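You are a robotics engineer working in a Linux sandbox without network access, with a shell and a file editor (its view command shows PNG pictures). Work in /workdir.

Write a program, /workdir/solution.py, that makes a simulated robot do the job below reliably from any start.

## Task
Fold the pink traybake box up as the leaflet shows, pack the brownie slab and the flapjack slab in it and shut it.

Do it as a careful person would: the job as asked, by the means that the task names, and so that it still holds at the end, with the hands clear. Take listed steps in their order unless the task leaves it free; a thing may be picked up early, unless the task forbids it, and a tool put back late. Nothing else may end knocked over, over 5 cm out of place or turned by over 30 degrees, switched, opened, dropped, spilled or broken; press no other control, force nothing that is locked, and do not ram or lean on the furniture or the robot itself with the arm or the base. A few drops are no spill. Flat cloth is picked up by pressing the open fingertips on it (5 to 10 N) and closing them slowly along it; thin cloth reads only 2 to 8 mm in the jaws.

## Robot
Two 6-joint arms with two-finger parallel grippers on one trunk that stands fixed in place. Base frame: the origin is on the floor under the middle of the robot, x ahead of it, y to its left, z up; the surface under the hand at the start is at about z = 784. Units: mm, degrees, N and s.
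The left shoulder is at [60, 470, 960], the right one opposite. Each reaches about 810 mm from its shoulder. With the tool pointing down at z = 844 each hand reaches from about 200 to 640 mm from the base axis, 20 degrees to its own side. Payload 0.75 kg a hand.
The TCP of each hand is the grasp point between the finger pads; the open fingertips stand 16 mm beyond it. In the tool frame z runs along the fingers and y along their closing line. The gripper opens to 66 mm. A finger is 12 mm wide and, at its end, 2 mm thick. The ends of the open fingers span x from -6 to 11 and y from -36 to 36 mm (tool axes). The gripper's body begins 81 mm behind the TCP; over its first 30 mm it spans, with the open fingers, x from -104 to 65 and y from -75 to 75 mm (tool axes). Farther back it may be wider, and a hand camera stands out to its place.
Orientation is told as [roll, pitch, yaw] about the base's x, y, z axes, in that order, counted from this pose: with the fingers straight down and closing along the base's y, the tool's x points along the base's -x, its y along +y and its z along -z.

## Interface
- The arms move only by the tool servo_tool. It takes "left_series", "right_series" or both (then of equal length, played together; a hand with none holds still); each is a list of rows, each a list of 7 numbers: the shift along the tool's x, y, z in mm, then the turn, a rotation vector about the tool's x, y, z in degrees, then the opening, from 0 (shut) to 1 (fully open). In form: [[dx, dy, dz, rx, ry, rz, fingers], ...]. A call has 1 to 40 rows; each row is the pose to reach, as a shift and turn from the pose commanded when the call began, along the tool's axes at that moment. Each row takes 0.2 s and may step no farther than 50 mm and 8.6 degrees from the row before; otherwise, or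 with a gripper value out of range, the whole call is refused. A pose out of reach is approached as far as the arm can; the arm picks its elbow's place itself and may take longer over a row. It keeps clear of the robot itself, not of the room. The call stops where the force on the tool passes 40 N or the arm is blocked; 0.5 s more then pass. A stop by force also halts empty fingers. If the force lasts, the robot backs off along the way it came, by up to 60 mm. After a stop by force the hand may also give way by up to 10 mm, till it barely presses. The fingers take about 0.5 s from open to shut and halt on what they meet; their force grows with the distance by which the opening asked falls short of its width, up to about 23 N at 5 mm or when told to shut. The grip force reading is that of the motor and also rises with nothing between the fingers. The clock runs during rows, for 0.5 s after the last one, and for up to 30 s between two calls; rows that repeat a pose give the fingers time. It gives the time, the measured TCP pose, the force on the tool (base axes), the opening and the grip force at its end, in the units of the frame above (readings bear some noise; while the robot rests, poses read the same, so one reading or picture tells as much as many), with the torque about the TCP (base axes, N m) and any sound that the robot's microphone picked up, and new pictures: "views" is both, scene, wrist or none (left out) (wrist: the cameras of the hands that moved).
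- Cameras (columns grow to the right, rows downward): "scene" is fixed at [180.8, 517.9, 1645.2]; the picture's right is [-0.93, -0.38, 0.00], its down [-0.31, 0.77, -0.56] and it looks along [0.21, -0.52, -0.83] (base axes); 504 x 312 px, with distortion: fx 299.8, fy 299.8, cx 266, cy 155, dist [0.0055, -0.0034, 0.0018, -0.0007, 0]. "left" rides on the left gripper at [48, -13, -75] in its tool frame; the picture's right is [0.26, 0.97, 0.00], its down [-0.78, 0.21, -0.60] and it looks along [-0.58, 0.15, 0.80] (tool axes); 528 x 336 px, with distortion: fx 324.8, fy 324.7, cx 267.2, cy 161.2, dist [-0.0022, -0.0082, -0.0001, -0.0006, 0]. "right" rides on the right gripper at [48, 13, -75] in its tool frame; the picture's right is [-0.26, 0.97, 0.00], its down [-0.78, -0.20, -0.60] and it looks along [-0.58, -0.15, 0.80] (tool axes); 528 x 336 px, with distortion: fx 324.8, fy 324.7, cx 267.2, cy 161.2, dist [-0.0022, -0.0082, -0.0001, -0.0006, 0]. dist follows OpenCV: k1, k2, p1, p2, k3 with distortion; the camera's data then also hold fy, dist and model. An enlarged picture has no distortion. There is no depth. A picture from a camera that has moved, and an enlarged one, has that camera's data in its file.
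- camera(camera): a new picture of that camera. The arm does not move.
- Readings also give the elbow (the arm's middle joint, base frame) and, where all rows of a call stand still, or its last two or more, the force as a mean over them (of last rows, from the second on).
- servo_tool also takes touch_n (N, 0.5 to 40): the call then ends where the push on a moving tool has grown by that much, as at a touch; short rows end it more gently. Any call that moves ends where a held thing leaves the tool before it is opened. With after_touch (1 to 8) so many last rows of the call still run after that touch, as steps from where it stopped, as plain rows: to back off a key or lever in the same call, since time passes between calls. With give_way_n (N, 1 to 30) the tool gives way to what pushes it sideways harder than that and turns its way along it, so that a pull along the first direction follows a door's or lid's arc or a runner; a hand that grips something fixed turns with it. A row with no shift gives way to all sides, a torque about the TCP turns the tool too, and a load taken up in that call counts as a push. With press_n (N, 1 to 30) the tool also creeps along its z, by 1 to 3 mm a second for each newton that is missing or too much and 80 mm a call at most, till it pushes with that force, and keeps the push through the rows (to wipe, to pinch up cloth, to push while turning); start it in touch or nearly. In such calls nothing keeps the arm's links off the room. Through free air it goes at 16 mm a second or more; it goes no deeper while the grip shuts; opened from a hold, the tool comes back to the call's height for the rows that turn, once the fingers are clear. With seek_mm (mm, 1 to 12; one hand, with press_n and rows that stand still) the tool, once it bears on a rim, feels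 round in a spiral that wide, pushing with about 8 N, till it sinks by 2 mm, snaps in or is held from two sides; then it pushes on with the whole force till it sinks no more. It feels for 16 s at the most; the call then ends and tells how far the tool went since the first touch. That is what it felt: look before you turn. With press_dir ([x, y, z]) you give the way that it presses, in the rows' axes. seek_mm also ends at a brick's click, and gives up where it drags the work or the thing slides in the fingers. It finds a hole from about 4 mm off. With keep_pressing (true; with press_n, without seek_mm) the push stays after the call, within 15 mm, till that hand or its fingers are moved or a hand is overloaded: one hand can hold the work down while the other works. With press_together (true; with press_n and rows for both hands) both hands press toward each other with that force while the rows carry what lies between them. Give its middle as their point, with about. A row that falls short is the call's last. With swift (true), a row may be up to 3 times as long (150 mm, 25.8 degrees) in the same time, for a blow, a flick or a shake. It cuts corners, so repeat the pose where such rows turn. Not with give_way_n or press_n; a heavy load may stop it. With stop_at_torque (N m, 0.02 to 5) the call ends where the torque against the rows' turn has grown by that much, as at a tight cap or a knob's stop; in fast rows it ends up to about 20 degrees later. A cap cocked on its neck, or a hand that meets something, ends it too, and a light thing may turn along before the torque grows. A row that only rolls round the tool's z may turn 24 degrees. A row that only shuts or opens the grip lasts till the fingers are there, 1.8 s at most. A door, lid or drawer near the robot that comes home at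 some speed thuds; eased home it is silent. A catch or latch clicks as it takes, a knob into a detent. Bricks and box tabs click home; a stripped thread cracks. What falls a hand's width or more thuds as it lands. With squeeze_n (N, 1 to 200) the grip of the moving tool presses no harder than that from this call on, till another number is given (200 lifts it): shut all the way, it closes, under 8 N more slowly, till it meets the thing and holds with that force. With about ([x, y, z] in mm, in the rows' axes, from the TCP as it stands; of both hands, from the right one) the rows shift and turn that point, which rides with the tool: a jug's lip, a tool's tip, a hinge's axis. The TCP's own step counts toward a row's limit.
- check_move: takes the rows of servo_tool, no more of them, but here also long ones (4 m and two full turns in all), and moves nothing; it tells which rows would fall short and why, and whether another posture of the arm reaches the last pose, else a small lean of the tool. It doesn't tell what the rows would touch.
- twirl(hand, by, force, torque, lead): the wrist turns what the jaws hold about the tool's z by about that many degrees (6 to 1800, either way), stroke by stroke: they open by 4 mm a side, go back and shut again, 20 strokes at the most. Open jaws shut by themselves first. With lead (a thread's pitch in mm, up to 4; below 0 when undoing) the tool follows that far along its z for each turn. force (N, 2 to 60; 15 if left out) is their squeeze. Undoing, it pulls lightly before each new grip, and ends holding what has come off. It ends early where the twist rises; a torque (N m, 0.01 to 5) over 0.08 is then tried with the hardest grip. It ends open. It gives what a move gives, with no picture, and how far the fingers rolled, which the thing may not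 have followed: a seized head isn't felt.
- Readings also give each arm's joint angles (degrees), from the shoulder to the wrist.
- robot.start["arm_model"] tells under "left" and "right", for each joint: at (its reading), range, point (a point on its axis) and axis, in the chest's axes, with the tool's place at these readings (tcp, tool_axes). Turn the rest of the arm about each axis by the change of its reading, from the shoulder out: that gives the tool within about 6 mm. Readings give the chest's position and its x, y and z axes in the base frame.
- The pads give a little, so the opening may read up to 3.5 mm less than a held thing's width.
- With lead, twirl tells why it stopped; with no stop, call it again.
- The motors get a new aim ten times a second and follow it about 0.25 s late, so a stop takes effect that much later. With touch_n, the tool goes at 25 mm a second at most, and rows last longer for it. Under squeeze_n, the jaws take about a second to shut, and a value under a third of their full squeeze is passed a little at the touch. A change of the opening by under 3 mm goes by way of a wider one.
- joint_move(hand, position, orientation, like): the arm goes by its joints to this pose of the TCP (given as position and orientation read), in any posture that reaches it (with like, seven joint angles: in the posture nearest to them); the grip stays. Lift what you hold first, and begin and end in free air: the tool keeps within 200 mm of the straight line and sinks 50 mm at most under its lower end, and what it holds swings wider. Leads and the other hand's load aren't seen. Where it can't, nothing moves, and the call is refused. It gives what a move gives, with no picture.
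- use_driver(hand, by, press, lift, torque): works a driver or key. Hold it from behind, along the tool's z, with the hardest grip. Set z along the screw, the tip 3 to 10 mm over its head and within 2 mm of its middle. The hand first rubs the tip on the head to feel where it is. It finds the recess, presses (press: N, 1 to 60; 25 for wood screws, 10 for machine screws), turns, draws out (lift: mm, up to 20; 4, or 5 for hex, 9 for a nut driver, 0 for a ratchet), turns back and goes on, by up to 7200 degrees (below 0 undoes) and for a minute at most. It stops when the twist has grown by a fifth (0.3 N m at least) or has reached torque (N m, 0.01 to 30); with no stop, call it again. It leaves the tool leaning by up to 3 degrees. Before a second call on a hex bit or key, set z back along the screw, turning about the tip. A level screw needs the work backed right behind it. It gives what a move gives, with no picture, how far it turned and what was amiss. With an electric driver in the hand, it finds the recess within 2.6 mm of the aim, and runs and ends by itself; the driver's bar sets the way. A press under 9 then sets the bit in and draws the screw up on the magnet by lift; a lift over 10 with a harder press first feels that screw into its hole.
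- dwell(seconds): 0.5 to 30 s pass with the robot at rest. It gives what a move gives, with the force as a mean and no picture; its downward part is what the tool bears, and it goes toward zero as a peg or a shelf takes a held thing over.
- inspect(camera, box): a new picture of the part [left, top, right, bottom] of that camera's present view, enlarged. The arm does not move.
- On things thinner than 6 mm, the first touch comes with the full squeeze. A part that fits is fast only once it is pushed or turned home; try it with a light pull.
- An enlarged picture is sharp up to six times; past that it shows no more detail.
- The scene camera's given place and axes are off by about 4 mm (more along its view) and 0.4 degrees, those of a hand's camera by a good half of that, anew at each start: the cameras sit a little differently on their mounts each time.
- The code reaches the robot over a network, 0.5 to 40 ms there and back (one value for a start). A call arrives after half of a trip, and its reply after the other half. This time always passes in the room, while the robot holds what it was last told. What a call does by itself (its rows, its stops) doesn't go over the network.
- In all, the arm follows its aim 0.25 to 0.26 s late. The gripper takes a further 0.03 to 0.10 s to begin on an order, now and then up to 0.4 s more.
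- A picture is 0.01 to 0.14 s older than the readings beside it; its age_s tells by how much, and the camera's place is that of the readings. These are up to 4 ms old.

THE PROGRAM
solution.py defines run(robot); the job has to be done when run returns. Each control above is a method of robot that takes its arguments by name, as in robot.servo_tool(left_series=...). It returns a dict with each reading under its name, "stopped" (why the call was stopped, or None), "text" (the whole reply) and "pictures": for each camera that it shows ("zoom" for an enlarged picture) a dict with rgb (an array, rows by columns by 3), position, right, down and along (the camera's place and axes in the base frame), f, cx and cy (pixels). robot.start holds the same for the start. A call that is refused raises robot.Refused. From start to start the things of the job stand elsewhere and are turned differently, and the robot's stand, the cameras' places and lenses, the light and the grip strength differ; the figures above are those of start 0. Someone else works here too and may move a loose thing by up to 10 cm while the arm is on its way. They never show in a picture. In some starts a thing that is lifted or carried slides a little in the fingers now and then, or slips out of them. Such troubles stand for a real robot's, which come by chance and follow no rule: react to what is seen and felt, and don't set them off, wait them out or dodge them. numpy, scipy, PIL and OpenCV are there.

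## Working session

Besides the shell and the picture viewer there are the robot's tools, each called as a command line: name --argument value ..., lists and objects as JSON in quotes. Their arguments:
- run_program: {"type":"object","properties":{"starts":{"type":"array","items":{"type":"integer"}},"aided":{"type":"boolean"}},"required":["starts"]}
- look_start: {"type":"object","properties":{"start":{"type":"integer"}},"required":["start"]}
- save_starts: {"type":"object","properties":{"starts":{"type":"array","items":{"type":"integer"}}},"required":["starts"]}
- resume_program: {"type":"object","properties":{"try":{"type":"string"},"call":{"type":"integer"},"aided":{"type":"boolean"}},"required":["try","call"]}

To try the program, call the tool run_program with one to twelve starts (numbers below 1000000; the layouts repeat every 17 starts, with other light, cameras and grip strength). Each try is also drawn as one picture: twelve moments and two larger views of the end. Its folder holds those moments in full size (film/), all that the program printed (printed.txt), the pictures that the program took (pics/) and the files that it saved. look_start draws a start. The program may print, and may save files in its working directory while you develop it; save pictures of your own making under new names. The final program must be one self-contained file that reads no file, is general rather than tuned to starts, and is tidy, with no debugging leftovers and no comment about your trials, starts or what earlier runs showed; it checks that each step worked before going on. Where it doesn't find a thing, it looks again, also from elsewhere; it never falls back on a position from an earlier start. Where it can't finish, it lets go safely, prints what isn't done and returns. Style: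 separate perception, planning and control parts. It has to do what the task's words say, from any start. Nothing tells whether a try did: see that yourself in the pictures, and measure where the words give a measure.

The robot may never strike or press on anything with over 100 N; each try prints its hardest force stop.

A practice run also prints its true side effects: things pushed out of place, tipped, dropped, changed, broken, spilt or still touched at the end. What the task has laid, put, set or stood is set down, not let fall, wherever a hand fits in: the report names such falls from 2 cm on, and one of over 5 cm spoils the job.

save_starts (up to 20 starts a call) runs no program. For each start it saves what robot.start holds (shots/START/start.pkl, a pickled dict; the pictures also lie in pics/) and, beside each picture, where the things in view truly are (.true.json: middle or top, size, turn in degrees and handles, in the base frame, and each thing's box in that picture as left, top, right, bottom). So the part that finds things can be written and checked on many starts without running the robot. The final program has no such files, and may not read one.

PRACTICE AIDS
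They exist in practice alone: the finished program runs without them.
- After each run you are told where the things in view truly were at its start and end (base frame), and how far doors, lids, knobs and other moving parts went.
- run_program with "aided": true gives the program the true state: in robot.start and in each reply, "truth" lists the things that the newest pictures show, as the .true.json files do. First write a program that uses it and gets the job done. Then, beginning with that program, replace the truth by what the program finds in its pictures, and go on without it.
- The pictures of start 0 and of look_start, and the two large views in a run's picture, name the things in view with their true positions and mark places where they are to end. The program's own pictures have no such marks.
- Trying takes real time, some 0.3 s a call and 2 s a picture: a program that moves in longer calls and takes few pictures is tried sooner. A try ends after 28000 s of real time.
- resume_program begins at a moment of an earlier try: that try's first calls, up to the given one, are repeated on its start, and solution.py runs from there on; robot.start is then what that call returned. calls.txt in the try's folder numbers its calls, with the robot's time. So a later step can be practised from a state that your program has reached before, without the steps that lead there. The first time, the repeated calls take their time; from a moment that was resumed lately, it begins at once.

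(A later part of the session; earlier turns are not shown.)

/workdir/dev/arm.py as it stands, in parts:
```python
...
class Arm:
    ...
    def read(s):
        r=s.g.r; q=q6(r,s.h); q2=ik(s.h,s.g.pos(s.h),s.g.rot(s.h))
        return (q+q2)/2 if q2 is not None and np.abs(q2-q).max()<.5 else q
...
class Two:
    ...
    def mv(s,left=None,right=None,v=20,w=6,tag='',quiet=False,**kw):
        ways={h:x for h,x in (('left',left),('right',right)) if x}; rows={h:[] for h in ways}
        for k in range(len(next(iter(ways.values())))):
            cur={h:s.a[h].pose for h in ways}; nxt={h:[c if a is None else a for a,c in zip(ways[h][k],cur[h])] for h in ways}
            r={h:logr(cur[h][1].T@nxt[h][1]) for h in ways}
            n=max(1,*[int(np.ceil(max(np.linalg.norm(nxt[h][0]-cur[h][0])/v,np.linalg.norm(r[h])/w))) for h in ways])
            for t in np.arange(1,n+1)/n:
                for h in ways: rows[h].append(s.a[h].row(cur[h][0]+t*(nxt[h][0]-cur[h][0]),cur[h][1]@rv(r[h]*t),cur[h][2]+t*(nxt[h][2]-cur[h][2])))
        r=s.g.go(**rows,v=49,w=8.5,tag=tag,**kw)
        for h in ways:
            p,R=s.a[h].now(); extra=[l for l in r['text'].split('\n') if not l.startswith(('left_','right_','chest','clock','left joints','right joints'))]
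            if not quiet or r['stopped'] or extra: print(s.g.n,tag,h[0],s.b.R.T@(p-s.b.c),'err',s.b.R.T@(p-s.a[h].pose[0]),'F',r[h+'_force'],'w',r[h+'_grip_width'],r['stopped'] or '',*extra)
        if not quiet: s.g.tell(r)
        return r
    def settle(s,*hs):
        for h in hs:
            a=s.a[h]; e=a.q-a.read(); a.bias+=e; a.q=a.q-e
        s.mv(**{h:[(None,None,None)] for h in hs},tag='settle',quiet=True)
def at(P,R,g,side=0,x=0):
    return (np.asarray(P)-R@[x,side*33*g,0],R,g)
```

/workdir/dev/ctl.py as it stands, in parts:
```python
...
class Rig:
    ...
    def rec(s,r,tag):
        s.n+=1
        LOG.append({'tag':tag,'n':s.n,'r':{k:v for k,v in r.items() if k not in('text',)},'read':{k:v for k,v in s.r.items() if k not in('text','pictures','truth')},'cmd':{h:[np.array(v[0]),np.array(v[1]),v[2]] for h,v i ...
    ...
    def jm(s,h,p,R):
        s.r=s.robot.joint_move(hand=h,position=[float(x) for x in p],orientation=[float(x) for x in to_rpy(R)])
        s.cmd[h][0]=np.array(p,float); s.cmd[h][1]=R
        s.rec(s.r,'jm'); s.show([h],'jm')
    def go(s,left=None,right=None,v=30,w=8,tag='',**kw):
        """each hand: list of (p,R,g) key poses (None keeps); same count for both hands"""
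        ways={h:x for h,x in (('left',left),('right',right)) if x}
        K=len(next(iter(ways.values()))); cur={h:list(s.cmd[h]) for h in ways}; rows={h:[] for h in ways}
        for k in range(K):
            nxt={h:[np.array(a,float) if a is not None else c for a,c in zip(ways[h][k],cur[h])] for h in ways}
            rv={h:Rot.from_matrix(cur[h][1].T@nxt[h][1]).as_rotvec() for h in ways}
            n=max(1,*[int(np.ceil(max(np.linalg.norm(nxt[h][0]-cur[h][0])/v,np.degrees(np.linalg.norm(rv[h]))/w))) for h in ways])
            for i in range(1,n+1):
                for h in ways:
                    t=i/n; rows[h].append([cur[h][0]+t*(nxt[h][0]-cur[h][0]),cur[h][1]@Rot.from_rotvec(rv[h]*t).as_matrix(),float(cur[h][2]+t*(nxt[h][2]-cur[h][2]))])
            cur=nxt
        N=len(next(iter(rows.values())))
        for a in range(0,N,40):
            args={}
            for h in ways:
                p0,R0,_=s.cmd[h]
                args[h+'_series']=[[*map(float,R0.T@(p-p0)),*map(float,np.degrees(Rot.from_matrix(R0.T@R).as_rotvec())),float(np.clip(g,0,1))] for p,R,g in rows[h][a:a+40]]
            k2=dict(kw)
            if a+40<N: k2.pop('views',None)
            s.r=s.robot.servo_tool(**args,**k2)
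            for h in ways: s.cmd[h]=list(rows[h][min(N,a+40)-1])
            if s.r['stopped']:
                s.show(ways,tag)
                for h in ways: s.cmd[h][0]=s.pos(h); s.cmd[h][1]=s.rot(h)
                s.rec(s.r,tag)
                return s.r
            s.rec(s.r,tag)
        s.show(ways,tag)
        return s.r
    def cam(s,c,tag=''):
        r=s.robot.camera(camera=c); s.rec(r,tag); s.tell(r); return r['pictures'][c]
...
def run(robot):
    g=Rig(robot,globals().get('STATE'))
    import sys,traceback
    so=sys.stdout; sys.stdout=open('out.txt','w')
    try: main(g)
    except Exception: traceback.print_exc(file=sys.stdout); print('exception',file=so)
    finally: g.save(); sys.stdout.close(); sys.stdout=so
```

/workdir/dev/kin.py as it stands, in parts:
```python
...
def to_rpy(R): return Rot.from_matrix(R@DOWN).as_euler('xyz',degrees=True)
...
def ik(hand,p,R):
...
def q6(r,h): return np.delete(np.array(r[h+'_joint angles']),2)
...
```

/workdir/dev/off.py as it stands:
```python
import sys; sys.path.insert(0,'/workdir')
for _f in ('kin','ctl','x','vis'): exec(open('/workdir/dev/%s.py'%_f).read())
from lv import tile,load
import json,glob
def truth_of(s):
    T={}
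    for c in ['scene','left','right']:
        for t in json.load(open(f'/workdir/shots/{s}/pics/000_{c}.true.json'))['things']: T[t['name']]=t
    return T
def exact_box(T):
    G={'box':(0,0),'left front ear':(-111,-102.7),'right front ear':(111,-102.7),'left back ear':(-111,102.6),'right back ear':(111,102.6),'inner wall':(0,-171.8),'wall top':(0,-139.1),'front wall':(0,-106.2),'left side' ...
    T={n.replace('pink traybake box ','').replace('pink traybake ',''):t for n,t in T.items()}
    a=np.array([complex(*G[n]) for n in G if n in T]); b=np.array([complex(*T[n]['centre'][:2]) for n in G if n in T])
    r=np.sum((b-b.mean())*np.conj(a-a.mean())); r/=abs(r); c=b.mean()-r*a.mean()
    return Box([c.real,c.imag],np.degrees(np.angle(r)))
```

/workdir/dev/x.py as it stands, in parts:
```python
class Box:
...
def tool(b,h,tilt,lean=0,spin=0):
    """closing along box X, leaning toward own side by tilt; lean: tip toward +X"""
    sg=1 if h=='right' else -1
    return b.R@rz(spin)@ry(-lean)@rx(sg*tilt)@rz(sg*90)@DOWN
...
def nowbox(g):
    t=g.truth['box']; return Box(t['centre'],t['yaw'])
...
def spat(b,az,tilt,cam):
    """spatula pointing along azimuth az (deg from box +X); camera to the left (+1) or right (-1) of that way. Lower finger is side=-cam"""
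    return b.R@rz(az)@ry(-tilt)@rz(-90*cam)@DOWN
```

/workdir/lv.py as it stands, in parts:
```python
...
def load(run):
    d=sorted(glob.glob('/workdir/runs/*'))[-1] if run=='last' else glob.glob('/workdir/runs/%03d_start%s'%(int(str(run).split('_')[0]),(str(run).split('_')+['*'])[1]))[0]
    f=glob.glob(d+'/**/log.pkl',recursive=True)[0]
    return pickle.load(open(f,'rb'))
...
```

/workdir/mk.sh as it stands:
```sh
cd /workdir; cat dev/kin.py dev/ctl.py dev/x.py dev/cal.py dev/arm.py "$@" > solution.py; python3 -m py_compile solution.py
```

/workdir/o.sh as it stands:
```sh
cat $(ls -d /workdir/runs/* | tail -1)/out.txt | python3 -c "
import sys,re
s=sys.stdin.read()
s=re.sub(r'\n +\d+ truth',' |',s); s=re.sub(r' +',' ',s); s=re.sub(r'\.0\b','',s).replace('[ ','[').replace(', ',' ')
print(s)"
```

run_program --starts '[10]' --aided true

```text
start 10: the program ran to its end; ended at 105 s after 86 calls; force stops 18, the hardest at 60 N; side effects: brownie slab broken; picture: runs/010_start10/film.png
truly, at the start (base frame, mm): pink traybake box middle [381.0, -2.0, 785.0], turned 2.0 degrees; brownie slab middle [262.0, -198.0, 793.0], turned 76.0 degrees; pink traybake box inside top [381.0, -1.0, 787.0], turned 2.0 degrees; flapjack slab middle [554.0, -204.0, 793.0], turned -17.0 degrees; pink traybake box back wall middle [377.0, 104.0, 785.0], turned to -0.0 degrees (shut 90.0, open 0.0); pink traybake box left back ear middle [266.0, 96.0, 785.0], turned to 0.0 degrees (shut 90.0, open 0.0); pink traybake box left side middle [270.0, -7.0, 785.0], turned to 0.0 degrees (shut 90.0, open 0.0); pink traybake box lid middle [373.0, 205.0, 785.0], turned to 0.0 degrees (shut 90.0, open 0.0); pink traybake box right back ear middle [488.0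, 104.0, 785.0], turned to 0.0 degrees (shut 90.0, open 0.0); pink traybake box right side middle [492.0, 2.0, 785.0], turned to -0.0 degrees (shut 90.0, open 0.0); pink traybake box left lid wing middle [274.0, 204.0, 785.0], turned to 0.0 degrees (shut 90.0, open 0.0); pink traybake box front wall middle [385.0, -109.0, 785.0], turned to 0.0 degrees (shut 90.0, open 0.0); pink traybake box left front ear middle [274.0, -109.0, 785.0], turned to -0.0 degrees (shut 90.0, open 0.0); pink traybake box right lid wing middle [472.0, 212.0, 785.0], turned to 0.0 degrees (shut 90.0, open 0.0); pink traybake box wall top middle [386.0, -141.0, 785.0], turned to -0.0 degrees (shut 90.0, open 0.0); pink traybake box inner wall middle [388.0, -174.0, 785.0], turned to 0.0 degrees (shut 90.0, open 0.0)
truly, at the end (base frame, mm): pink traybake box middle [433.0, -29.0, 785.0], turned -13.0 degrees; brownie slab middle [262.0, -202.0, 791.0], turned 76.0 degrees; pink traybake box inside top [434.0, -27.0, 787.0], turned -13.0 degrees; flapjack slab middle [556.0, -222.0, 793.0], turned -3.0 degrees; pink traybake box back wall middle [457.0, 75.0, 785.0], turned to 0.1 degrees (shut 90.0, open 0.0); pink traybake box inner wall middle [395.0, -196.0, 785.0], turned to -0.5 degrees (shut 90.0, open 0.0); pink traybake box left back ear middle [348.0, 96.0, 785.0], turned to 0.1 degrees (shut 90.0, open 0.0); pink traybake box left side middle [325.0, -4.0, 785.0], turned to 0.2 degrees (shut 90.0, open 0.0); pink traybake box wall top middle [402.0, -164.0, 786.0], turned to -0.4 degrees (shut 90.0, open 0.0); pink traybake box right front ear middle [518.0, -154.0, 786.0], turned to 0.5 degrees (shut 90.0, open 0.0); pink traybake box front wall middle [409.0, -132.0, 785.0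], turned to 0.3 degrees (shut 90.0, open 0.0); pink traybake box right back ear middle [565.0, 46.0, 785.0], turned to 0.1 degrees (shut 90.0, open 0.0); pink traybake box right side middle [542.0, -54.0, 785.0], turned to 0.3 degrees (shut 90.0, open 0.0); pink traybake box lid middle [480.0, 173.0, 785.0], turned to -0.0 degrees (shut 90.0, open 0.0); pink traybake box left lid wing middle [384.0, 199.0, 785.0], turned to 0.1 degrees (shut 90.0, open 0.0); pink traybake box left front ear middle [302.0, -104.0, 786.0], turned to 0.2 degrees (shut 90.0, open 0.0)
truly, parts that move: pink traybake box back wall turns from 90 (shut) to 0 (open) degrees: -0 at the start, -0.1 to 0.2 on the way, 0.1 at the end; pink traybake box left back ear turns from 90 (shut) to 0 (open) degrees: 0 at the start, 0 to 0.1 on the way, 0.1 at the end; pink traybake box left side turns from 90 (shut) to 0 (open) degrees: 0 at the start, 0 to 0.5 on the way, 0.2 at the end; pink traybake box lid turns from 90 (shut) to 0 (open) degrees: 0 at the start, 0 to 0 on the way, -0 at the end; pink traybake box right back ear turns from 90 (shut) to 0 (open) degrees: 0 at the start, 0 to 0.1 on the way, 0.1 at the end; pink traybake box right side turns from 90 (shut) to 0 (open) degrees: -0 at the start, -0 to 0.4 on the way, 0.3 at the end; pink traybake box left lid wing turns from 90 (shut) to 0 (open) degrees: 0 at the start, 0 to 0.1 on the way, 0.1 at the end; pink traybake box front wall turns from 90 (shut) to 0 (open) degrees: 0 at the start, 0 to 0.3 on the way, 0.3 at the end
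```

```bash
cd /workdir && sh o.sh
```

```text
120 right hand would fall short: row 11 12 13 14 15 16 17 18 19 20 21 22 23 24 25 26 27 28 29 30 31 32 33 34 35 36 37 38 39 (r
150 right hand would fall short: row 10 11 12 13 14 15 16 17 18 19 20 21 22 23 24 25 26 27 28 29 30 31 32 33 34 35 36 37 38 3
170 right hand would fall short: row 10 11 12 13 14 15 16 17 18 19 20 21 22 23 24 25 26 27 28 29 30 31 32 33 34 35 36 37 38 3
180 right hand would fall short: row 10 11 12 13 14 15 16 17 18 19 20 21 22 23 24 25 26 27 28 29 30 31 32 33 34 35 36 37 38 3
190 right hand would fall short: row 21 22 23 24 25 26 27 28 29 30 31 32 33 34 35 36 37 38 39 (row 21: the arm would meet the robot's bo
200 every row is in reach
210 every row is in reach
5 l [36.9 24. 4.5] err [1.9 -1.9 9.7] F [-1.7 3.4 12.3] w 66.1 | ([383 -6 785] 2 0) | ([383 -6 785] 2 0) 
-- 60 55 0
8 r [-137. -4.2 61.9] err [2.5 2.5 26.9] F [-0.9 -3.6 8.6] w 66.1 right hand out of reach approached as far as the arm can: row 2 (row 2: the arm would meet the robot's body; short by 4 mm and 0 degrees)
9 settle r [-158. -51.5 49.1] err [-18.6 -44.8 14.1] F [4.4 4.6 -0.9] w 65.7 right hand out of reach approached as far as the arm can: row 3 (row 3: the arm can't take that pose from this posture; short by 23 mm and 8 degrees)
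10 down r [-157.4 -57.4 45.7] err [-19.9 -50.7 19.7] F [2.7 0.6 2.4] w 65.4 | ([383 -6 785] 2 0) 
11 in5 r [-145. -62.5 50.6] err [-20.6 -55.7 24.6] F [0.7 4.5 -2.6] w 66.1 | ([383 -6 785] 2 0) 
12 in9 r [-142.3 -65. 52.4] err [-21.8 -58.1 26.3] F [2.5 4.7 -1.3] w 66.1 | ([383 -6 785] 2 0) 
13 up r [-141.5 -65.3 53.6] err [-21.1 -58.5 19.5] F [1.8 3.6 -1.9] w 66.1 right hand out of reach approached as far as the arm can: row 1 (row 1: the arm can't take that pose from this posture; short by 5 mm and 2 degrees) | ([383 -6 785] 2 0) 
14 out r [-158.5 -56.5 47.8] err [-17.1 -49.7 -29.2] F [-1 -5.1 6.9] w 65.7 right hand out of reach approached as far as the arm can: row 3 (row 3: the arm would meet the robot's body; short by 5 mm and 1 degrees) | ([383 -6 785] 2 0) 
-- 75 58 0
15 r [-141.5 -76.3 36.9] err [2.9 -70.1 -31.1] F [-0.4 0.1 0.7] w 65.7 right hand out of reach approached as far as the arm can: row 2 (row 2: joint 6 at its end (1 is at the shoulder); short by 17 mm and 5 degrees)
16 r [-141.6 -76.5 36.2] err [2.8 -70.2 0.2] F [-0.2 1.2 1.1] w 65.7 right hand out of reach approached as far as the arm can: row 1 (row 1: joint 6 at its end (1 is at the shoulder); short by 9 mm and 4 degrees)
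17 settle r [-142.1 -79.2 33.7] err [2.3 -73. -2.3] F [3.6 5.4 1.1] w 65.4 right hand out of reach approached as far as the arm can: row 1 (row 1: the arm would meet the robot's body; short by 7 mm and 5 degrees)
18 down r [-146.3 -83.1 34.3] err [-3.9 -76.9 7.3] F [4.3 5.7 -1.2] w 65.4 | ([383 -6 785] 2 0) 
19 in5 r [-148.8 -97.6 37.8] err [-19.5 -91.3 10.8] F [6.9 5.5 -2.2] w 65.4 | ([383 -6 785] 2 0) 
20 in9 r [-149. -98.1 38. ] err [-23.6 -91.7 11.1] F [6 6 -2.2] w 65.4 | ([383 -6 785] 2 0) 
21 up r [-149. -98.1 38. ] err [-23.6 -91.7 3.1] F [6.4 7.7 -2.8] w 65.4 right hand out of reach approached as far as the arm can: row 1 (row 1: the arm would meet the robot's body; short by 8 mm and 2 degrees) | ([383 -6 785] 2 0) 
22 out r [-139.5 -83.6 31.3] err [6.9 -77.4 -46.7] F [1.2 -3.9 4.7] w 65.7 right hand out of reach approached as far as the arm can: row 6 (row 6: the arm would meet the robot's body; short by 5 mm and 4 degrees) | ([383 -6 785] 2 0) 
-- 45 45 0
23 r [-277.8 87. 254.7] err [-145.3 93.7 191.3] F [-2.2 -2.9 0.3] w 66.1 right hand out of reach approached as far as the arm can: row 22 (row 22: joint 6 at its end (1 is at the shoulder); short by 7 mm and 4 degrees)
25 settle r [-239. 22.8 209. ] err [-106.6 29.5 177.6] F [-3.5 -2.6 1.2] w 66.1 right hand out of reach approached as far as the arm can: row 5 (row 5: joint 6 at its end (1 is at the shoulder); short by 6 mm and 3 degrees)
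26 down r [-230.9 22.4 207.8] err [-100.5 29.1 185.4] F [2.8 1.9 -2.9] w 66.1 | ([383 -6 785] 2 0) 
27 in5 r [-231.1 21.8 206.5] err [-113.7 28.5 184.2] F [0.1 0.4 -4.2] w 66.1 | ([383 -6 785] 2 0) 
28 in9 r [-230. 21.4 208.2] err [-116.6 28.1 185.8] F [0.2 0.4 -3.7] w 66.1 | ([383 -6 785] 2 0) 
29 up r [-240.6 29.8 212.8] err [-127.2 36.5 182.4] F [-1.9 -3.9 1.1] w 66.1 | ([383 -6 785] 2 0) 
30 out r [-242.4 30.6 205.5] err [-108. 37.2 132.1] F [-1.8 -3.9 2.4] w 66.1 right hand out of reach approached as far as the arm can: row 4 (row 4: joint 6 at its end (1 is at the shoulder); short by 6 mm and 6 degrees) | ([383 -6 785] 2 0) 
-- 30 35 0
31 r [-242.3 30.8 205.4] err [-116.8 40.4 146.5] F [-2.2 -3.7 1] w 66.1 right hand out of reach approached as far as the arm can: row 1 (row 1: joint 6 at its end (1 is at the shoulder); short by 6 mm and 7 degrees)
33 settle r [-207.3 -29.7 259. ] err [-81.8 -20.1 232.1] F [-2.2 -2.5 1.4] w 66.1 right hand out of reach approached as far as the arm can: row 5 (row 5: joint 5 at its end (1 is at the shoulder); short by 17 mm and 7 degrees)
34 down r [-203.3 -19.8 265.3] err [-79.8 -10.1 247.3] F [0.2 -2.3 -0.4] w 66.1 | ([383 -6 785] 2 0) 
35 in5 r [-203.2 -16.8 266. ] err [-92.7 -7.1 248.1] F [1.9 2.2 -3.5] w 66.1 | ([383 -6 785] 2 0) 
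36 in9 r [-202.7 -15.8 267.4] err [-96.2 -6.1 249.5] F [2.3 2.4 -3.9] w 66.1 | ([383 -6 785] 2 0) 
37 up r [-198.6 -37.8 267.1] err [-92.1 -28.1 241.1] F [-1.9 -0.6 0.4] w 66.1 | ([383 -6 785] 2 0) 
38 out r [-197.8 -31. 262.2] err [-70.3 -21.3 193.3] F [-2.8 -2.7 0.9] w 66.1 right hand out of reach approached as far as the arm can: row 3 (row 3: joint 5 at its end (1 is at the shoulder); short by 4 mm and 1 degrees) | ([383 -6 785] 2 0) 
-- 0 25 0
39 r [-220.3 -35.4 253.2] err [-101.3 -12.2 199.2] F [3.9 3.7 -2.4] w 66.1 right hand out of reach approached as far as the arm can: row 2 (row 2: joint 5 at its end (1 is at the shoulder); short by 26 mm and 7 degrees)
41 settle r [-190.7 -5.6 267.3] err [-71.7 17.6 245.4] F [0.5 0.6 1.5] w 66.1 right hand out of reach approached as far as the arm can: row 3 (row 3: joint 5 at its end (1 is at the shoulder); short by 14 mm and 7 degrees)
42 down r [-191.5 -5.6 266.7] err [-74.5 17.6 253.8] F [1 0.9 0.5] w 66.1 right hand out of reach approached as far as the arm can: row 1 (row 1: joint 5 at its end (1 is at the shoulder); short by 4 mm and 1 degrees) | ([383 -6 785] 2 0) 
43 in5 r [-205.7 -0.2 259.9] err [-101.7 23. 246.9] F [1.9 2.9 -3.7] w 66.1 | ([383 -6 785] 2 0) 
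44 in9 r [-209.5 0.8 260.1] err [-109.5 24. 247.2] F [3.4 3.2 -4] w 66.1 | ([383 -6 785] 2 0) 
45 up r [-203.7 22.6 261.6] err [-103.7 45.8 240.6] F [-0.8 -2.4 -0.7] w 66.1 | ([383 -6 785] 2 0) 
46 out r [-164. 68.7 246.7] err [-43. 91.8 182.8] F [-3.3 -3.7 1.7] w 66.1 | ([383 -6 785] 2 0) 
-- 0 12 0
50 down r [190. -60.6 216.6] err [304.6 -37.4 210.7] F [5.3 4.7 -1.8] w 66.1 | ([383 -6 785] 2 0) 
51 in5 r [180.8 -60.3 229.1] err [282.4 -37.1 223.2] F [6.1 4.2 -2.8] w 66.1 | ([383 -6 785] 2 0) 
52 in9 r [177.3 -58.9 232.3] err [275. -35.7 226.4] F [3.6 3.8 -2.2] w 66.1 | ([383 -6 785] 2 0) 
53 up r [184. -38.7 249.2] err [281.7 -15.4 235.4] F [-2.3 -2.9 0.9] w 66.1 | ([383 -6 785] 2 0) 
54 out r [216.1 -23.2 240.1] err [334.7 -0. 183.2] F [-4.5 -4.2 1] w 66.1 right hand out of reach approached as far as the arm can: row 6 (row 6: joint 6 at its end (1 is at the shoulder); short by 6 mm and 1 degrees) | ([383 -6 785] 2 0) 
-- 90 60 1
56 r [191.3 -5.6 207.3] err [170.1 189.7 138.8] F [-0.3 0.7 1.3] w 66.1 right hand out of reach approached as far as the arm can: row 1 (row 1: joint 6 at its end (1 is at the shoulder); short by 18 mm and 5 degrees)
57 r [180. -9.7 184. ] err [158.9 185.5 147.4] F [2.9 2.8 0.2] w 66.1 right hand out of reach approached as far as the arm can: row 2 (row 2: joint 6 at its end (1 is at the shoulder); short by 6 mm and 2 degrees)
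58 settle r [49.7 -87.3 25.1] err [28.6 108. -11.5] F [3.1 1.8 1.8] w 65.4 stopped in row 11 (right hand): the force on the tool passed its limit at 40 N (the readings are from after the stop); the commanded pose is now the measured one stops so far: 1 the hardest at 40 N stopped in row 11 (right hand): the force on the tool passed its limit at 40 N (the readings are from after the stop); the commanded pose is now the measured one
59 down r [45.9 -91. 20.2] err [24.8 102.2 -7.4] F [-3.4 -1.5 2.5] w 65.7 stopped in row 4 (right hand): the force on the tool passed its limit at 47 N (the readings are from after the stop); the commanded pose is now the measured one stops so far: 2 the hardest at 47 N stopped in row 4 (right hand): the force on the tool passed its limit at 47 N (the readings are from after the stop); the commanded pose is now the measured one | ([383 -7 785] 2 0) WT=1
60 in5 r [45. -90.4 15.3] err [23.9 89.8 -12.3] F [-3.2 -2 1.8] w 65.7 stopped in row 4 (right hand): the force on the tool passed its limit at 60 N (the readings are from after the stop); the commanded pose is now the measured one stops so far: 3 the hardest at 60 N stopped in row 4 (right hand): the force on the tool passed its limit at 60 N (the readings are from after the stop); the commanded pose is now the measured one | ([383 -7 785] 2 0) WT=1
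61 in9 r [44.3 -90.1 10.8] err [23.1 86.1 -16.7] F [-2.8 -3 1.9] w 65.7 stopped in row 3 (right hand): the force on the tool passed its limit at 58 N (the readings are from after the stop); the commanded pose is now the measured one stops so far: 4 the hardest at 60 N stopped in row 3 (right hand): the force on the tool passed its limit at 58 N (the readings are from after the stop); the commanded pose is now the measured one | ([383 -7 785] 2 0) WT=1
62 up r [43. -89.8 5.8] err [21.8 86.4 -29.8] F [-3.2 -2.9 6.8] w 65.7 stopped in row 4 (right hand): the force on the tool passed its limit at 47 N (the readings are from after the stop); the commanded pose is now the measured one stops so far: 5 the hardest at 60 N stopped in row 4 (right hand): the force on the tool passed its limit at 47 N (the readings are from after the stop); the commanded pose is now the measured one | ([384 -7 785] 2 0) WT=1
63 out r [43.7 -90.9 6.6] err [22.6 106.4 -71.9] F [-1.7 -2.1 2.8] w 65.7 stopped in row 4 (right hand): the force on the tool passed its limit at 54 N (the readings are from after the stop); the commanded pose is now the measured one stops so far: 6 the hardest at 60 N stopped in row 4 (right hand): the force on the tool passed its limit at 54 N (the readings are from after the stop); the commanded pose is now the measured one | ([384 -6 785] 2 0) WT=1
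-- 90 45 1
64 r [45.4 -90.1 6.9] err [23.2 98.3 -56.5] F [-0.6 -0.5 2.5] w 65.7 stopped in row 3 (right hand): the force on the tool passed its limit at 45 N (the readings are from after the stop); the commanded pose is now the measured one right hand out of reach approached as far as the arm can: row 3 (row 3: the arm can't take that pose from this posture; short by 29 mm and 4 degrees) stops so far: 7 the hardest at 60 N stopped in row 3 (right hand): the force on the tool passed its limit at 45 N (the readings are from after the stop); the commanded pose is now the measured one
65 r [47.9 -88.1 7.5] err [25.7 100.3 -23.8] F [0.4 -0.6 4.2] w 65.7 stopped in row 3 (right hand): the force on the tool passed its limit at 45 N (the readings are from after the stop); the commanded pose is now the measured one stops so far: 8 the hardest at 60 N stopped in row 3 (right hand): the force on the tool passed its limit at 45 N (the readings are from after the stop); the commanded pose is now the measured one
66 settle r [52.9 -123.6 6. ] err [30.7 64.9 -25.3] F [-3.1 -2.1 6.1] w 65.7 stopped in row 5 (right hand): the force on the tool passed its limit at 47 N (the readings are from after the stop); the commanded pose is now the measured one stops so far: 9 the hardest at 60 N stopped in row 5 (right hand): the force on the tool passed its limit at 47 N (the readings are from after the stop); the commanded pose is now the measured one
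67 down r [58.8 -141.5 6.5] err [36.7 45. -15.9] F [-1.9 -0.1 6] w 66.1 stopped in row 4 (right hand): the force on the tool passed its limit at 40 N (the readings are from after the stop); the commanded pose is now the measured one stops so far: 10 the hardest at 60 N stopped in row 4 (right hand): the force on the tool passed its limit at 40 N (the readings are from after the stop); the commanded pose is now the measured one | ([421 -32 785] -7 0) 
68 in5 r [75.6 -176.2 6.7] err [53.4 -2.8 -15.6] F [-2 1.1 0] w 65.7 stopped in row 4 (right hand): the force on the tool passed its limit at 48 N (the readings are from after the stop); the commanded pose is now the measured one stops so far: 11 the hardest at 60 N stopped in row 4 (right hand): the force on the tool passed its limit at 48 N (the readings are from after the stop); the commanded pose is now the measured one | ([427 -31 785] -13 0) RFE=0
69 in9 r [95. -217.9 4.9] err [72.8 -48.5 -17.5] F [0 -0.8 5.6] w 65.7 stopped in row 3 (right hand): the force on the tool passed its limit at 57 N (the readings are from after the stop); the commanded pose is now the measured one stops so far: 12 the hardest at 60 N stopped in row 3 (right hand): the force on the tool passed its limit at 57 N (the readings are from after the stop); the commanded pose is now the measured one | ([427 -31 785] -13 0) 
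70 up r [95.3 -220.3 4.4] err [73.1 -50.9 -25.9] F [-1.5 -1.1 8] w 65.7 stopped in row 3 (right hand): the force on the tool passed its limit at 46 N (the readings are from after the stop); the commanded pose is now the measured one stops so far: 13 the hardest at 60 N stopped in row 3 (right hand): the force on the tool passed its limit at 46 N (the readings are from after the stop); the commanded pose is now the measured one | ([427 -31 785] -13 0) 
71 out r [95.3 -221.9 4.4] err [73.1 -31.5 -68.9] F [-1.8 -1.7 6.8] w 65.7 stopped in row 3 (right hand): the force on the tool passed its limit at 48 N (the readings are from after the stop); the commanded pose is now the measured one stops so far: 14 the hardest at 60 N stopped in row 3 (right hand): the force on the tool passed its limit at 48 N (the readings are from after the stop); the commanded pose is now the measured one | ([427 -31 785] -13 0) 
-- 90 30 1
72 r [98.8 -224.9 5.4] err [89.2 -17.1 -51.1] F [0.1 -0.9 5.1] w 65.7 stopped in row 3 (right hand): the force on the tool passed its limit at 56 N (the readings are from after the stop); the commanded pose is now the measured one stops so far: 15 the hardest at 60 N stopped in row 3 (right hand): the force on the tool passed its limit at 56 N (the readings are from after the stop); the commanded pose is now the measured one
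73 r [101.6 -223.7 6.1] err [91.9 -15.9 -18.4] F [-1.2 -1.3 5.9] w 65.7 stopped in row 3 (right hand): the force on the tool passed its limit at 48 N (the readings are from after the stop); the commanded pose is now the measured one stops so far: 16 the hardest at 60 N stopped in row 3 (right hand): the force on the tool passed its limit at 48 N (the readings are from after the stop); the commanded pose is now the measured one
74 settle r [99.5 -227.7 12.1] err [89.9 -19.9 -12.4] F [1.2 0 0.9] w 65.7 stopped in row 5 (right hand): the force on the tool passed its limit at 56 N (the readings are from after the stop); the commanded pose is now the measured one stops so far: 17 the hardest at 60 N stopped in row 5 (right hand): the force on the tool passed its limit at 56 N (the readings are from after the stop); the commanded pose is now the measured one
75 down r [101. -234.2 14.4] err [90.8 -28.4 -1.1] F [0.4 0.5 0.1] w 62.7 stopped in row 5 (right hand): the force on the tool passed its limit at 43 N (the readings are from after the stop); the commanded pose is now the measured one right hand out of reach approached as far as the arm can: row 4 (row 4: joint 6 at its end (1 is at the shoulder); short by 11 mm and 2 degrees) stops so far: 18 the hardest at 60 N stopped in row 5 (right hand): the force on the tool passed its limit at 43 N (the readings are from after the stop); the commanded pose is now the measured one | ([433 -29 785] -13 0) 
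76 in5 r [100.1 -235.8 13.7] err [86.5 -42.5 -1.8] F [2.2 3.4 10.3] w 65 right hand out of reach approached as far as the arm can: row 1 (row 1: joint 6 at its end (1 is at the shoulder); short by 13 mm and 2 degrees) stops so far: 18 the hardest at 60 N | ([433 -29 785] -13 0) 
77 in9 r [100.4 -235.6 13.1] err [85.8 -46.2 -2.4] F [-3.3 -1.2 13.9] w 65.4 stops so far: 18 the hardest at 60 N | ([433 -29 785] -13 0) 
78 up r [92.8 -237.2 13.6] err [78.2 -47.8 -9.9] F [4.8 1.2 -2.9] w 66.1 stops so far: 18 the hardest at 60 N | ([433 -29 785] -13 0) 
79 out r [82.3 -246.3 13.1] err [73.2 -36.7 -53.4] F [4.5 2.7 -1.1] w 65.7 right hand out of reach approached as far as the arm can: row 3 (row 3: joint 6 at its end (1 is at the shoulder); short by 8 mm and 1 degrees) stops so far: 18 the hardest at 60 N | ([433 -29 785] -13 0) 
```

```bash
cd /workdir
python3 - <<'EOF'
s=open('dev/ctl.py').read()
s=s.replace("            if s.r['stopped']:\n","            if 'out of reach' in s.r['text'] or (s.r['stopped'] and 'touch_n' not in kw):\n                s.rec(s.r,tag); s.cam('scene','abort'); raise Abort(tag+' '+' '.join(l for l in s.r['text'].split('\\n') if 'reach' in l or 'stopped' in l))\n            if s.r['stopped']:\n")
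s=s.replace("LOG=[]","LOG=[]\nclass Abort(Exception): pass").replace("    except Exception: traceback","    except Abort as e: print('ABORT',e)\n    except Exception: traceback")
open('dev/ctl.py','w').write(s)
s=open('dev/arm.py').read()
s=s.replace("'F',r[h+'_force'],'w',r[h+'_grip_width']","'F',np.round(r[h+'_force']).astype(int),'w%d'%r[h+'_grip_width']")
open('dev/arm.py','w').write(s)
EOF
cat > dev/e4.py <<'EOF'
def main(g):
    b=Box([455,19.1],-4.43); t=Two(g,28,b)
    RL=tool(b,'left',35); RR=spat(b,60,55,-1)
    t.jm('left',at(b.P(0,250,150),RL,1)); t.jm('right',at(b.P(-150,-60,120),RR,1))
    t.mv(left=[at(b.P(20,40,40),RL,1,0,5)],quiet=1)
    t.mv(left=[at(b.P(20,40,-8),RL,1,0,5)],v=8)
    g.cam('scene')
    for az,tl,e in ((60,55,0),(45,45,0),(10,45,0),(0,25,0),(90,60,1),(90,45,1),(90,30,1)):
        bb=nowbox(g); R=spat(b,az,tl,-1)
        P=(lambda d,z:bb.P(-140.7+d,-20,z)) if e==0 else (lambda d,z:bb.P(-45,-201+d,z))
        print('--',az,tl,e)
        t.mv(right=[at(P(-10,40),R,1,1)],quiet=1); t.mv(right=[at(P(-10,8),R,1,1)],v=8,quiet=1); t.settle('right')
        t.mv(right=[at(P(-8,-1),R,1,1)],v=4,tag='down')
        t.mv(right=[at(P(5,-1),R,1,1)],v=4,tag='in5')
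        t.mv(right=[at(P(9,-1),R,1,1)],v=4,tag='in9'); g.cam('right','%d %d'%(az,tl))
        t.mv(right=[at(P(9,7),R,1,1)],v=4,tag='up')
        t.mv(right=[at(P(-12,7),R,1,1),at(P(-12,50),R,1,1)],v=10,tag='out')
EOF
sh mk.sh dev/e4.py
```

```text
(no output)
```

run_program --starts '[28]' --aided true

```text
start 28: the program ran to its end; ended at 14 s after 9 calls; force stops 0; side effects: bake box is still touched; picture: runs/011_start28/film.png
truly, at the start (base frame, mm): pink traybake box middle [455.0, 19.0, 785.0], turned -4.0 degrees; brownie slab middle [311.0, -239.0, 793.0], turned 87.0 degrees; pink traybake box inside top [455.0, 21.0, 787.0], turned -4.0 degrees; flapjack slab middle [487.0, -265.0, 793.0], turned -16.0 degrees; pink traybake box left side middle [344.0, 28.0, 785.0], turned to -0.0 degrees (shut 90.0, open 0.0); pink traybake box left back ear middle [352.0, 130.0, 785.0], turned to 0.0 degrees (shut 90.0, open 0.0); pink traybake box left front ear middle [336.0, -75.0, 785.0], turned to -0.0 degrees (shut 90.0, open 0.0); pink traybake box back wall middle [463.0, 125.0, 785.0], turned to -0.0 degrees (shut 90.0, open 0.0); pink traybake box front wall middle [447.0, -87.0, 785.0], turned to -0.0 degrees (shut 90.0, open 0.0); pink traybake box left lid wing middle [372.0, 237.0, 785.0], turned to 0.0 degrees (shut 90.0, open 0.0); pink traybake box wall top middle [444.0, -120.0, 785.0], turned to -0.0 degrees (shut 90.0, open 0.0); pink traybake box lid middle [471.0, 226.0, 785.0], turned to 0.0 degrees (shut 90.0, open 0.0); pink traybake box right side middle [566.0, 10.0, 785.0], turned to -0.0 degrees (shut 90.0, open 0.0); pink traybake box inner wall middle [442.0, -152.0, 785.0], turned to 0.0 degrees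 (shut 90.0, open 0.0); pink traybake box right back ear middle [574.0, 113.0, 785.0], turned to 0.0 degrees (shut 90.0, open 0.0); pink traybake box right front ear middle [558.0, -92.0, 785.0], turned to -0.0 degrees (shut 90.0, open 0.0)
truly, at the end (base frame, mm): pink traybake box middle [457.0, 16.0, 785.0], turned -4.0 degrees; brownie slab middle [311.0, -239.0, 793.0], turned 87.0 degrees; pink traybake box inside top [457.0, 18.0, 787.0], turned -4.0 degrees; flapjack slab middle [487.0, -265.0, 793.0], turned -16.0 degrees; pink traybake box back wall middle [465.0, 122.0, 785.0], turned to 0.0 degrees (shut 90.0, open 0.0); pink traybake box left side middle [346.0, 24.0, 785.0], turned to 0.0 degrees (shut 90.0, open 0.0); pink traybake box left front ear middle [339.0, -78.0, 785.0], turned to -0.0 degrees (shut 90.0, open 0.0); pink traybake box right side middle [568.0, 8.0, 785.0], turned to 0.0 degrees (shut 90.0, open 0.0); pink traybake box right back ear middle [575.0, 111.0, 785.0], turned to 0.1 degrees (shut 90.0, open 0.0); pink traybake box left back ear middle [354.0, 127.0, 785.0], turned to 0.0 degrees (shut 90.0, open 0.0); pink traybake box front wall middle [449.0, -90.0, 785.0], turned to 0.0 degrees (shut 90.0, open 0.0); pink traybake box lid middle [472.0, 223.0, 785.0], turned to -0.0 degrees (shut 90.0, open 0.0); pink traybake box right front ear middle [560.0, -94.0, 785.0], turned to -0.0 degrees (shut 90.0, open 0.0); pink traybake box wall top middle [447.0, -122.0, 785.0], turned to -0.0 degrees (shut 90.0, open 0.0); pink traybake box right lid wing middle [571.0, 219.0, 785.0], turned to -0.0 degrees (shut 90.0, open 0.0); pink traybake box left lid wing middle [373.0, 234.0, 785.0], turned to 0.0 degrees (shut 90.0,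 open 0.0)
truly, parts that move: pink traybake box left side turns from 90 (shut) to 0 (open) degrees: -0 at the start, -0 to -0 on the way, 0 at the end; pink traybake box left back ear turns from 90 (shut) to 0 (open) degrees: 0 at the start, 0 to 0 on the way, 0 at the end; pink traybake box left front ear turns from 90 (shut) to 0 (open) degrees: -0 at the start, -0 to -0 on the way, -0 at the end; pink traybake box back wall turns from 90 (shut) to 0 (open) degrees: -0 at the start, -0 to -0 on the way, 0 at the end; pink traybake box front wall turns from 90 (shut) to 0 (open) degrees: -0 at the start, -0 to -0 on the way, 0 at the end; pink traybake box left lid wing turns from 90 (shut) to 0 (open) degrees: 0 at the start, 0 to 0 on the way, 0 at the end; pink traybake box wall top turns from 90 (shut) to 0 (open) degrees: -0 at the start, -0 to -0 on the way, -0 at the end; pink traybake box lid turns from 90 (shut) to 0 (open) degrees: 0 at the start, 0 to 0 on the way, -0 at the end
```

```bash
cd /workdir && sh o.sh | cut -c1-200
```

```text
4 l [22. 32.4 6.9] err [2. -3.5 12. ] F [-1 2 12] w65 | ([457 16 785] -4 0) | ([457 16 785] -4 0) 
-- 60 55 0 | ([457 16 785] -4 0) 
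ABORT settle right hand out of reach approached as far as the arm can: row 3 (row 3: the arm can't take that pose from this posture; short by 24 mm and 8 degrees)
```

```bash
cd /workdir && python3 - <<'EOF'
exec(open('/workdir/dev/off.py').read())
for e in load(11)[1::3]: print(e['read']['right_joint angles'], ik('right',*e['cmd']['right'][:2]))
s=open('dev/ctl.py').read()
s=s.replace("orientation=[float(x) for x in to_rpy(R)])","orientation=[float(x) for x in to_rpy(R)],like=[float(x) for x in np.insert(ik(h,p,R),2,0)])\n        assert np.abs(q6(s.r,h)-ik(h,p,R)).max()<10,(q6(s.r,h),ik(h,p,R))")
open('dev/ctl.py','w').write(s)
EOF
sh mk.sh dev/e4.py
```

```text
[63.7, 9.9, 0.0, 124.6, 34.8, -12.4, -115.1] [  63.8    9.6  124.5 -144.    12.7   63.9]
[63.7, 10.0, 0.0, 124.8, 35.0, -12.4, -115.3] [  63.8    9.6  124.5 -144.    12.7   63.9]
[64.3, 24.5, 0.0, 116.4, 33.3, -2.1, -113.1] [  65.4   29.9  113.2   25.6   62.3 -104. ]
```

run_program --starts '[28]' --aided true

```text
start 28: the program ran to its end; ended at 55 s after 43 calls; force stops 0; side effects: bake box is still touched; picture: runs/012_start28/film.png
truly, at the start (base frame, mm): pink traybake box middle [455.0, 19.0, 785.0], turned -4.0 degrees; brownie slab middle [311.0, -239.0, 793.0], turned 87.0 degrees; pink traybake box inside top [455.0, 21.0, 787.0], turned -4.0 degrees; flapjack slab middle [487.0, -265.0, 793.0], turned -16.0 degrees; pink traybake box left side middle [344.0, 28.0, 785.0], turned to -0.0 degrees (shut 90.0, open 0.0); pink traybake box left back ear middle [352.0, 130.0, 785.0], turned to 0.0 degrees (shut 90.0, open 0.0); pink traybake box left front ear middle [336.0, -75.0, 785.0], turned to -0.0 degrees (shut 90.0, open 0.0); pink traybake box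 back wall middle [463.0, 125.0, 785.0], turned to -0.0 degrees (shut 90.0, open 0.0); pink traybake box front wall middle [447.0, -87.0, 785.0], turned to -0.0 degrees (shut 90.0, open 0.0); pink traybake box left lid wing middle [372.0, 237.0, 785.0], turned to 0.0 degrees (shut 90.0, open 0.0); pink traybake box wall top middle [444.0, -120.0, 785.0], turned to -0.0 degrees (shut 90.0, open 0.0); pink traybake box lid middle [471.0, 226.0, 785.0], turned to 0.0 degrees (shut 90.0, open 0.0); pink traybake box right side middle [566.0, 10.0, 785.0], turned to -0.0 degrees (shut 90.0, open 0.0); pink traybake box inner wall middle [442.0, -152.0, 785.0], turned to 0.0 degrees (shut 90.0, open 0.0); pink traybake box right back ear middle [574.0, 113.0, 785.0], turned to 0.0 degrees (shut 90.0, open 0.0); pink traybake box right front ear middle [558.0, -92.0, 785.0], turned to -0.0 degrees (shut 90.0, open 0.0)
truly, at the end (base frame, mm): pink traybake box middle [459.0, 16.0, 785.0], turned -4.0 degrees; brownie slab middle [311.0, -239.0, 793.0], turned 87.0 degrees; pink traybake box inside top [459.0, 17.0, 787.0], turned -4.0 degrees; flapjack slab middle [487.0, -265.0, 793.0], turned -16.0 degrees; pink traybake box back wall middle [466.0, 122.0, 785.0], turned to 0.0 degrees (shut 90.0, open 0.0); pink traybake box left front ear middle [342.0, -80.0, 785.0], turned to -0.0 degrees (shut 90.0, open 0.0); pink traybake box right side middle [570.0, 8.0, 785.0], turned to 0.0 degrees (shut 90.0, open 0.0); pink traybake box right back ear middle [576.0, 111.0, 785.0], turned to 0.0 degrees (shut 90.0, open 0.0); pink traybake box front wall middle [452.0, -91.0, 785.0], turned to 0.1 degrees (shut 90.0, open 0.0); pink traybake box wall top middle [450.0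, -123.0, 785.0], turned to -0.0 degrees (shut 90.0, open 0.0); pink traybake box inner wall middle [448.0, -156.0, 785.0], turned to -0.0 degrees (shut 90.0, open 0.0); pink traybake box left side middle [348.0, 23.0, 785.0], turned to 0.1 degrees (shut 90.0, open 0.0); pink traybake box left back ear middle [355.0, 125.0, 785.0], turned to 0.0 degrees (shut 90.0, open 0.0); pink traybake box lid middle [472.0, 222.0, 785.0], turned to -0.0 degrees (shut 90.0, open 0.0); pink traybake box right front ear middle [563.0, -94.0, 785.0], turned to -0.0 degrees (shut 90.0, open 0.0); pink traybake box right lid wing middle [571.0, 220.0, 785.0], turned to 0.0 degrees (shut 90.0, open 0.0)
truly, parts that move: pink traybake box left side turns from 90 (shut) to 0 (open) degrees: -0 at the start, -0 to 0.1 on the way, 0.1 at the end; pink traybake box left back ear turns from 90 (shut) to 0 (open) degrees: 0 at the start, 0 to 0 on the way, 0 at the end; pink traybake box left front ear turns from 90 (shut) to 0 (open) degrees: -0 at the start, -0 to -0 on the way, -0 at the end; pink traybake box back wall turns from 90 (shut) to 0 (open) degrees: -0 at the start, -0 to 0.1 on the way, 0 at the end; pink traybake box front wall turns from 90 (shut) to 0 (open) degrees: -0 at the start, -0 to 0.1 on the way, 0.1 at the end; pink traybake box left lid wing turns from 90 (shut) to 0 (open) degrees: 0 at the start, 0 to 0 on the way, 0 at the end; pink traybake box wall top turns from 90 (shut) to 0 (open) degrees: -0 at the start, -0 to -0 on the way, -0 at the end; pink traybake box lid turns from 90 (shut) to 0 (open) degrees: 0 at the start, 0 to 0 on the way, -0 at the end
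```

```bash
cd /workdir && sh o.sh | cut -c1-200
```

```text
4 l [21.6 32.5 6.6] err [1.6 -3.4 11.7] F [-2 3 12] w65 | ([457 16 785] -4 0) | ([457 16 785] -4 0) 
-- 60 55 0
9 down r [-136.1 -8.2 28.4] err [0.8 -0.5 2.4] F [-3 -4 4] w65 | ([457 16 785] -4 0) 
10 in5 r [-133.1 -1.9 27.9] err [-9.3 5.7 1.9] F [-5 -3 3] w65 | ([457 16 785] -4 0) 
11 in9 r [-132.8 -0.3 27.8] err [-13. 7.2 1.8] F [-7 -4 4] w65 | ([458 16 785] -4 0) | ([458 16 785] -4 0) 
13 up r [-116.2 -9.6 35.4] err [3.6 -2. 1.3] F [2 4 -5] w65 | ([458 16 785] -4 0) 
14 out r [-140.9 -8. 79.1] err [-0.1 -0.4 2.1] F [-1 0 -4] w65 | ([458 16 785] -4 0) 
-- 45 45 0
18 down r [-129.2 -6.3 24.2] err [-0.4 1.2 1.8] F [-3 -6 4] w65 | ([458 16 785] -4 0) 
19 in5 r [-124.9 -3.2 23.9] err [-9. 4.2 1.5] F [-3 -3 2] w65 | ([458 16 785] -4 0) 
20 in9 r [-124.2 -0.6 23.9] err [-12.4 6.7 1.6] F [-5 -4 5] w65 | ([458 16 785] -4 0) | ([458 16 785] -4 0) 
22 up r [-109.2 -6. 32.6] err [2.6 1.3 2.3] F [2 2 -3] w65 | ([458 16 785] -4 0) 
23 out r [-132.3 -5.7 73.6] err [0.5 1.8 0.3] F [0 0 -3] w65 | ([458 16 785] -4 0) 
-- 10 45 0
27 down r [-120.9 -17.1 25. ] err [1.4 2.8 2.7] F [0 -1 2] w65 | ([458 16 785] -4 0) 
28 in5 r [-118.5 -15.4 23.9] err [-9.2 4.5 1.6] F [-5 -5 4] w65 | ([458 16 785] -4 0) 
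29 in9 r [-114.3 -14.2 23.9] err [-9. 5.6 1.5] F [-4 -5 3] w65 | ([458 16 785] -4 0) | ([458 16 785] -4 0) 
31 up r [-103.1 -20.3 30.5] err [2.2 -0.5 0.2] F [0 0 -3] w65 | ([459 16 785] -4 0) 
32 out r [-125.3 -18.8 74.3] err [1.1 1.2 1. ] F [0 2 -3] w65 | ([459 16 785] -4 0) 
-- 0 25 0
36 down r [-115.4 -22.1 13.6] err [-1. 1.8 0.7] F [-2 -5 3] w65 | ([459 16 785] -4 0) 
37 in5 r [-111.5 -18.4 13.5] err [-10.1 5.4 0.6] F [-4 -5 2] w65 | ([459 16 785] -4 0) 
38 in9 r [-109.3 -18.4 13.6] err [-11.9 5.4 0.7] F [-5 -5 5] w65 | ([459 16 785] -4 0) | ([459 16 785] -4 0) 
40 up r [-98.1 -22.8 19.4] err [-0.7 1. -1.5] F [0 1 -4] w65 | ([459 16 785] -4 0) 
41 out r [-119.8 -21.6 62.3] err [-1.4 2.3 -1.6] F [0 1 -3] w65 | ([459 16 785] -4 0) 
-- 90 60 1 | ([459 16 785] -4 0) 
ABORT right hand out of reach approached as far as the arm can: row 9 (row 9: the arm can't take that pose from this posture; short by 12 mm and 6 degrees)
```

```bash
cd /workdir && python3 lv.py last -kright -c2 -s1
```

```text
4
```

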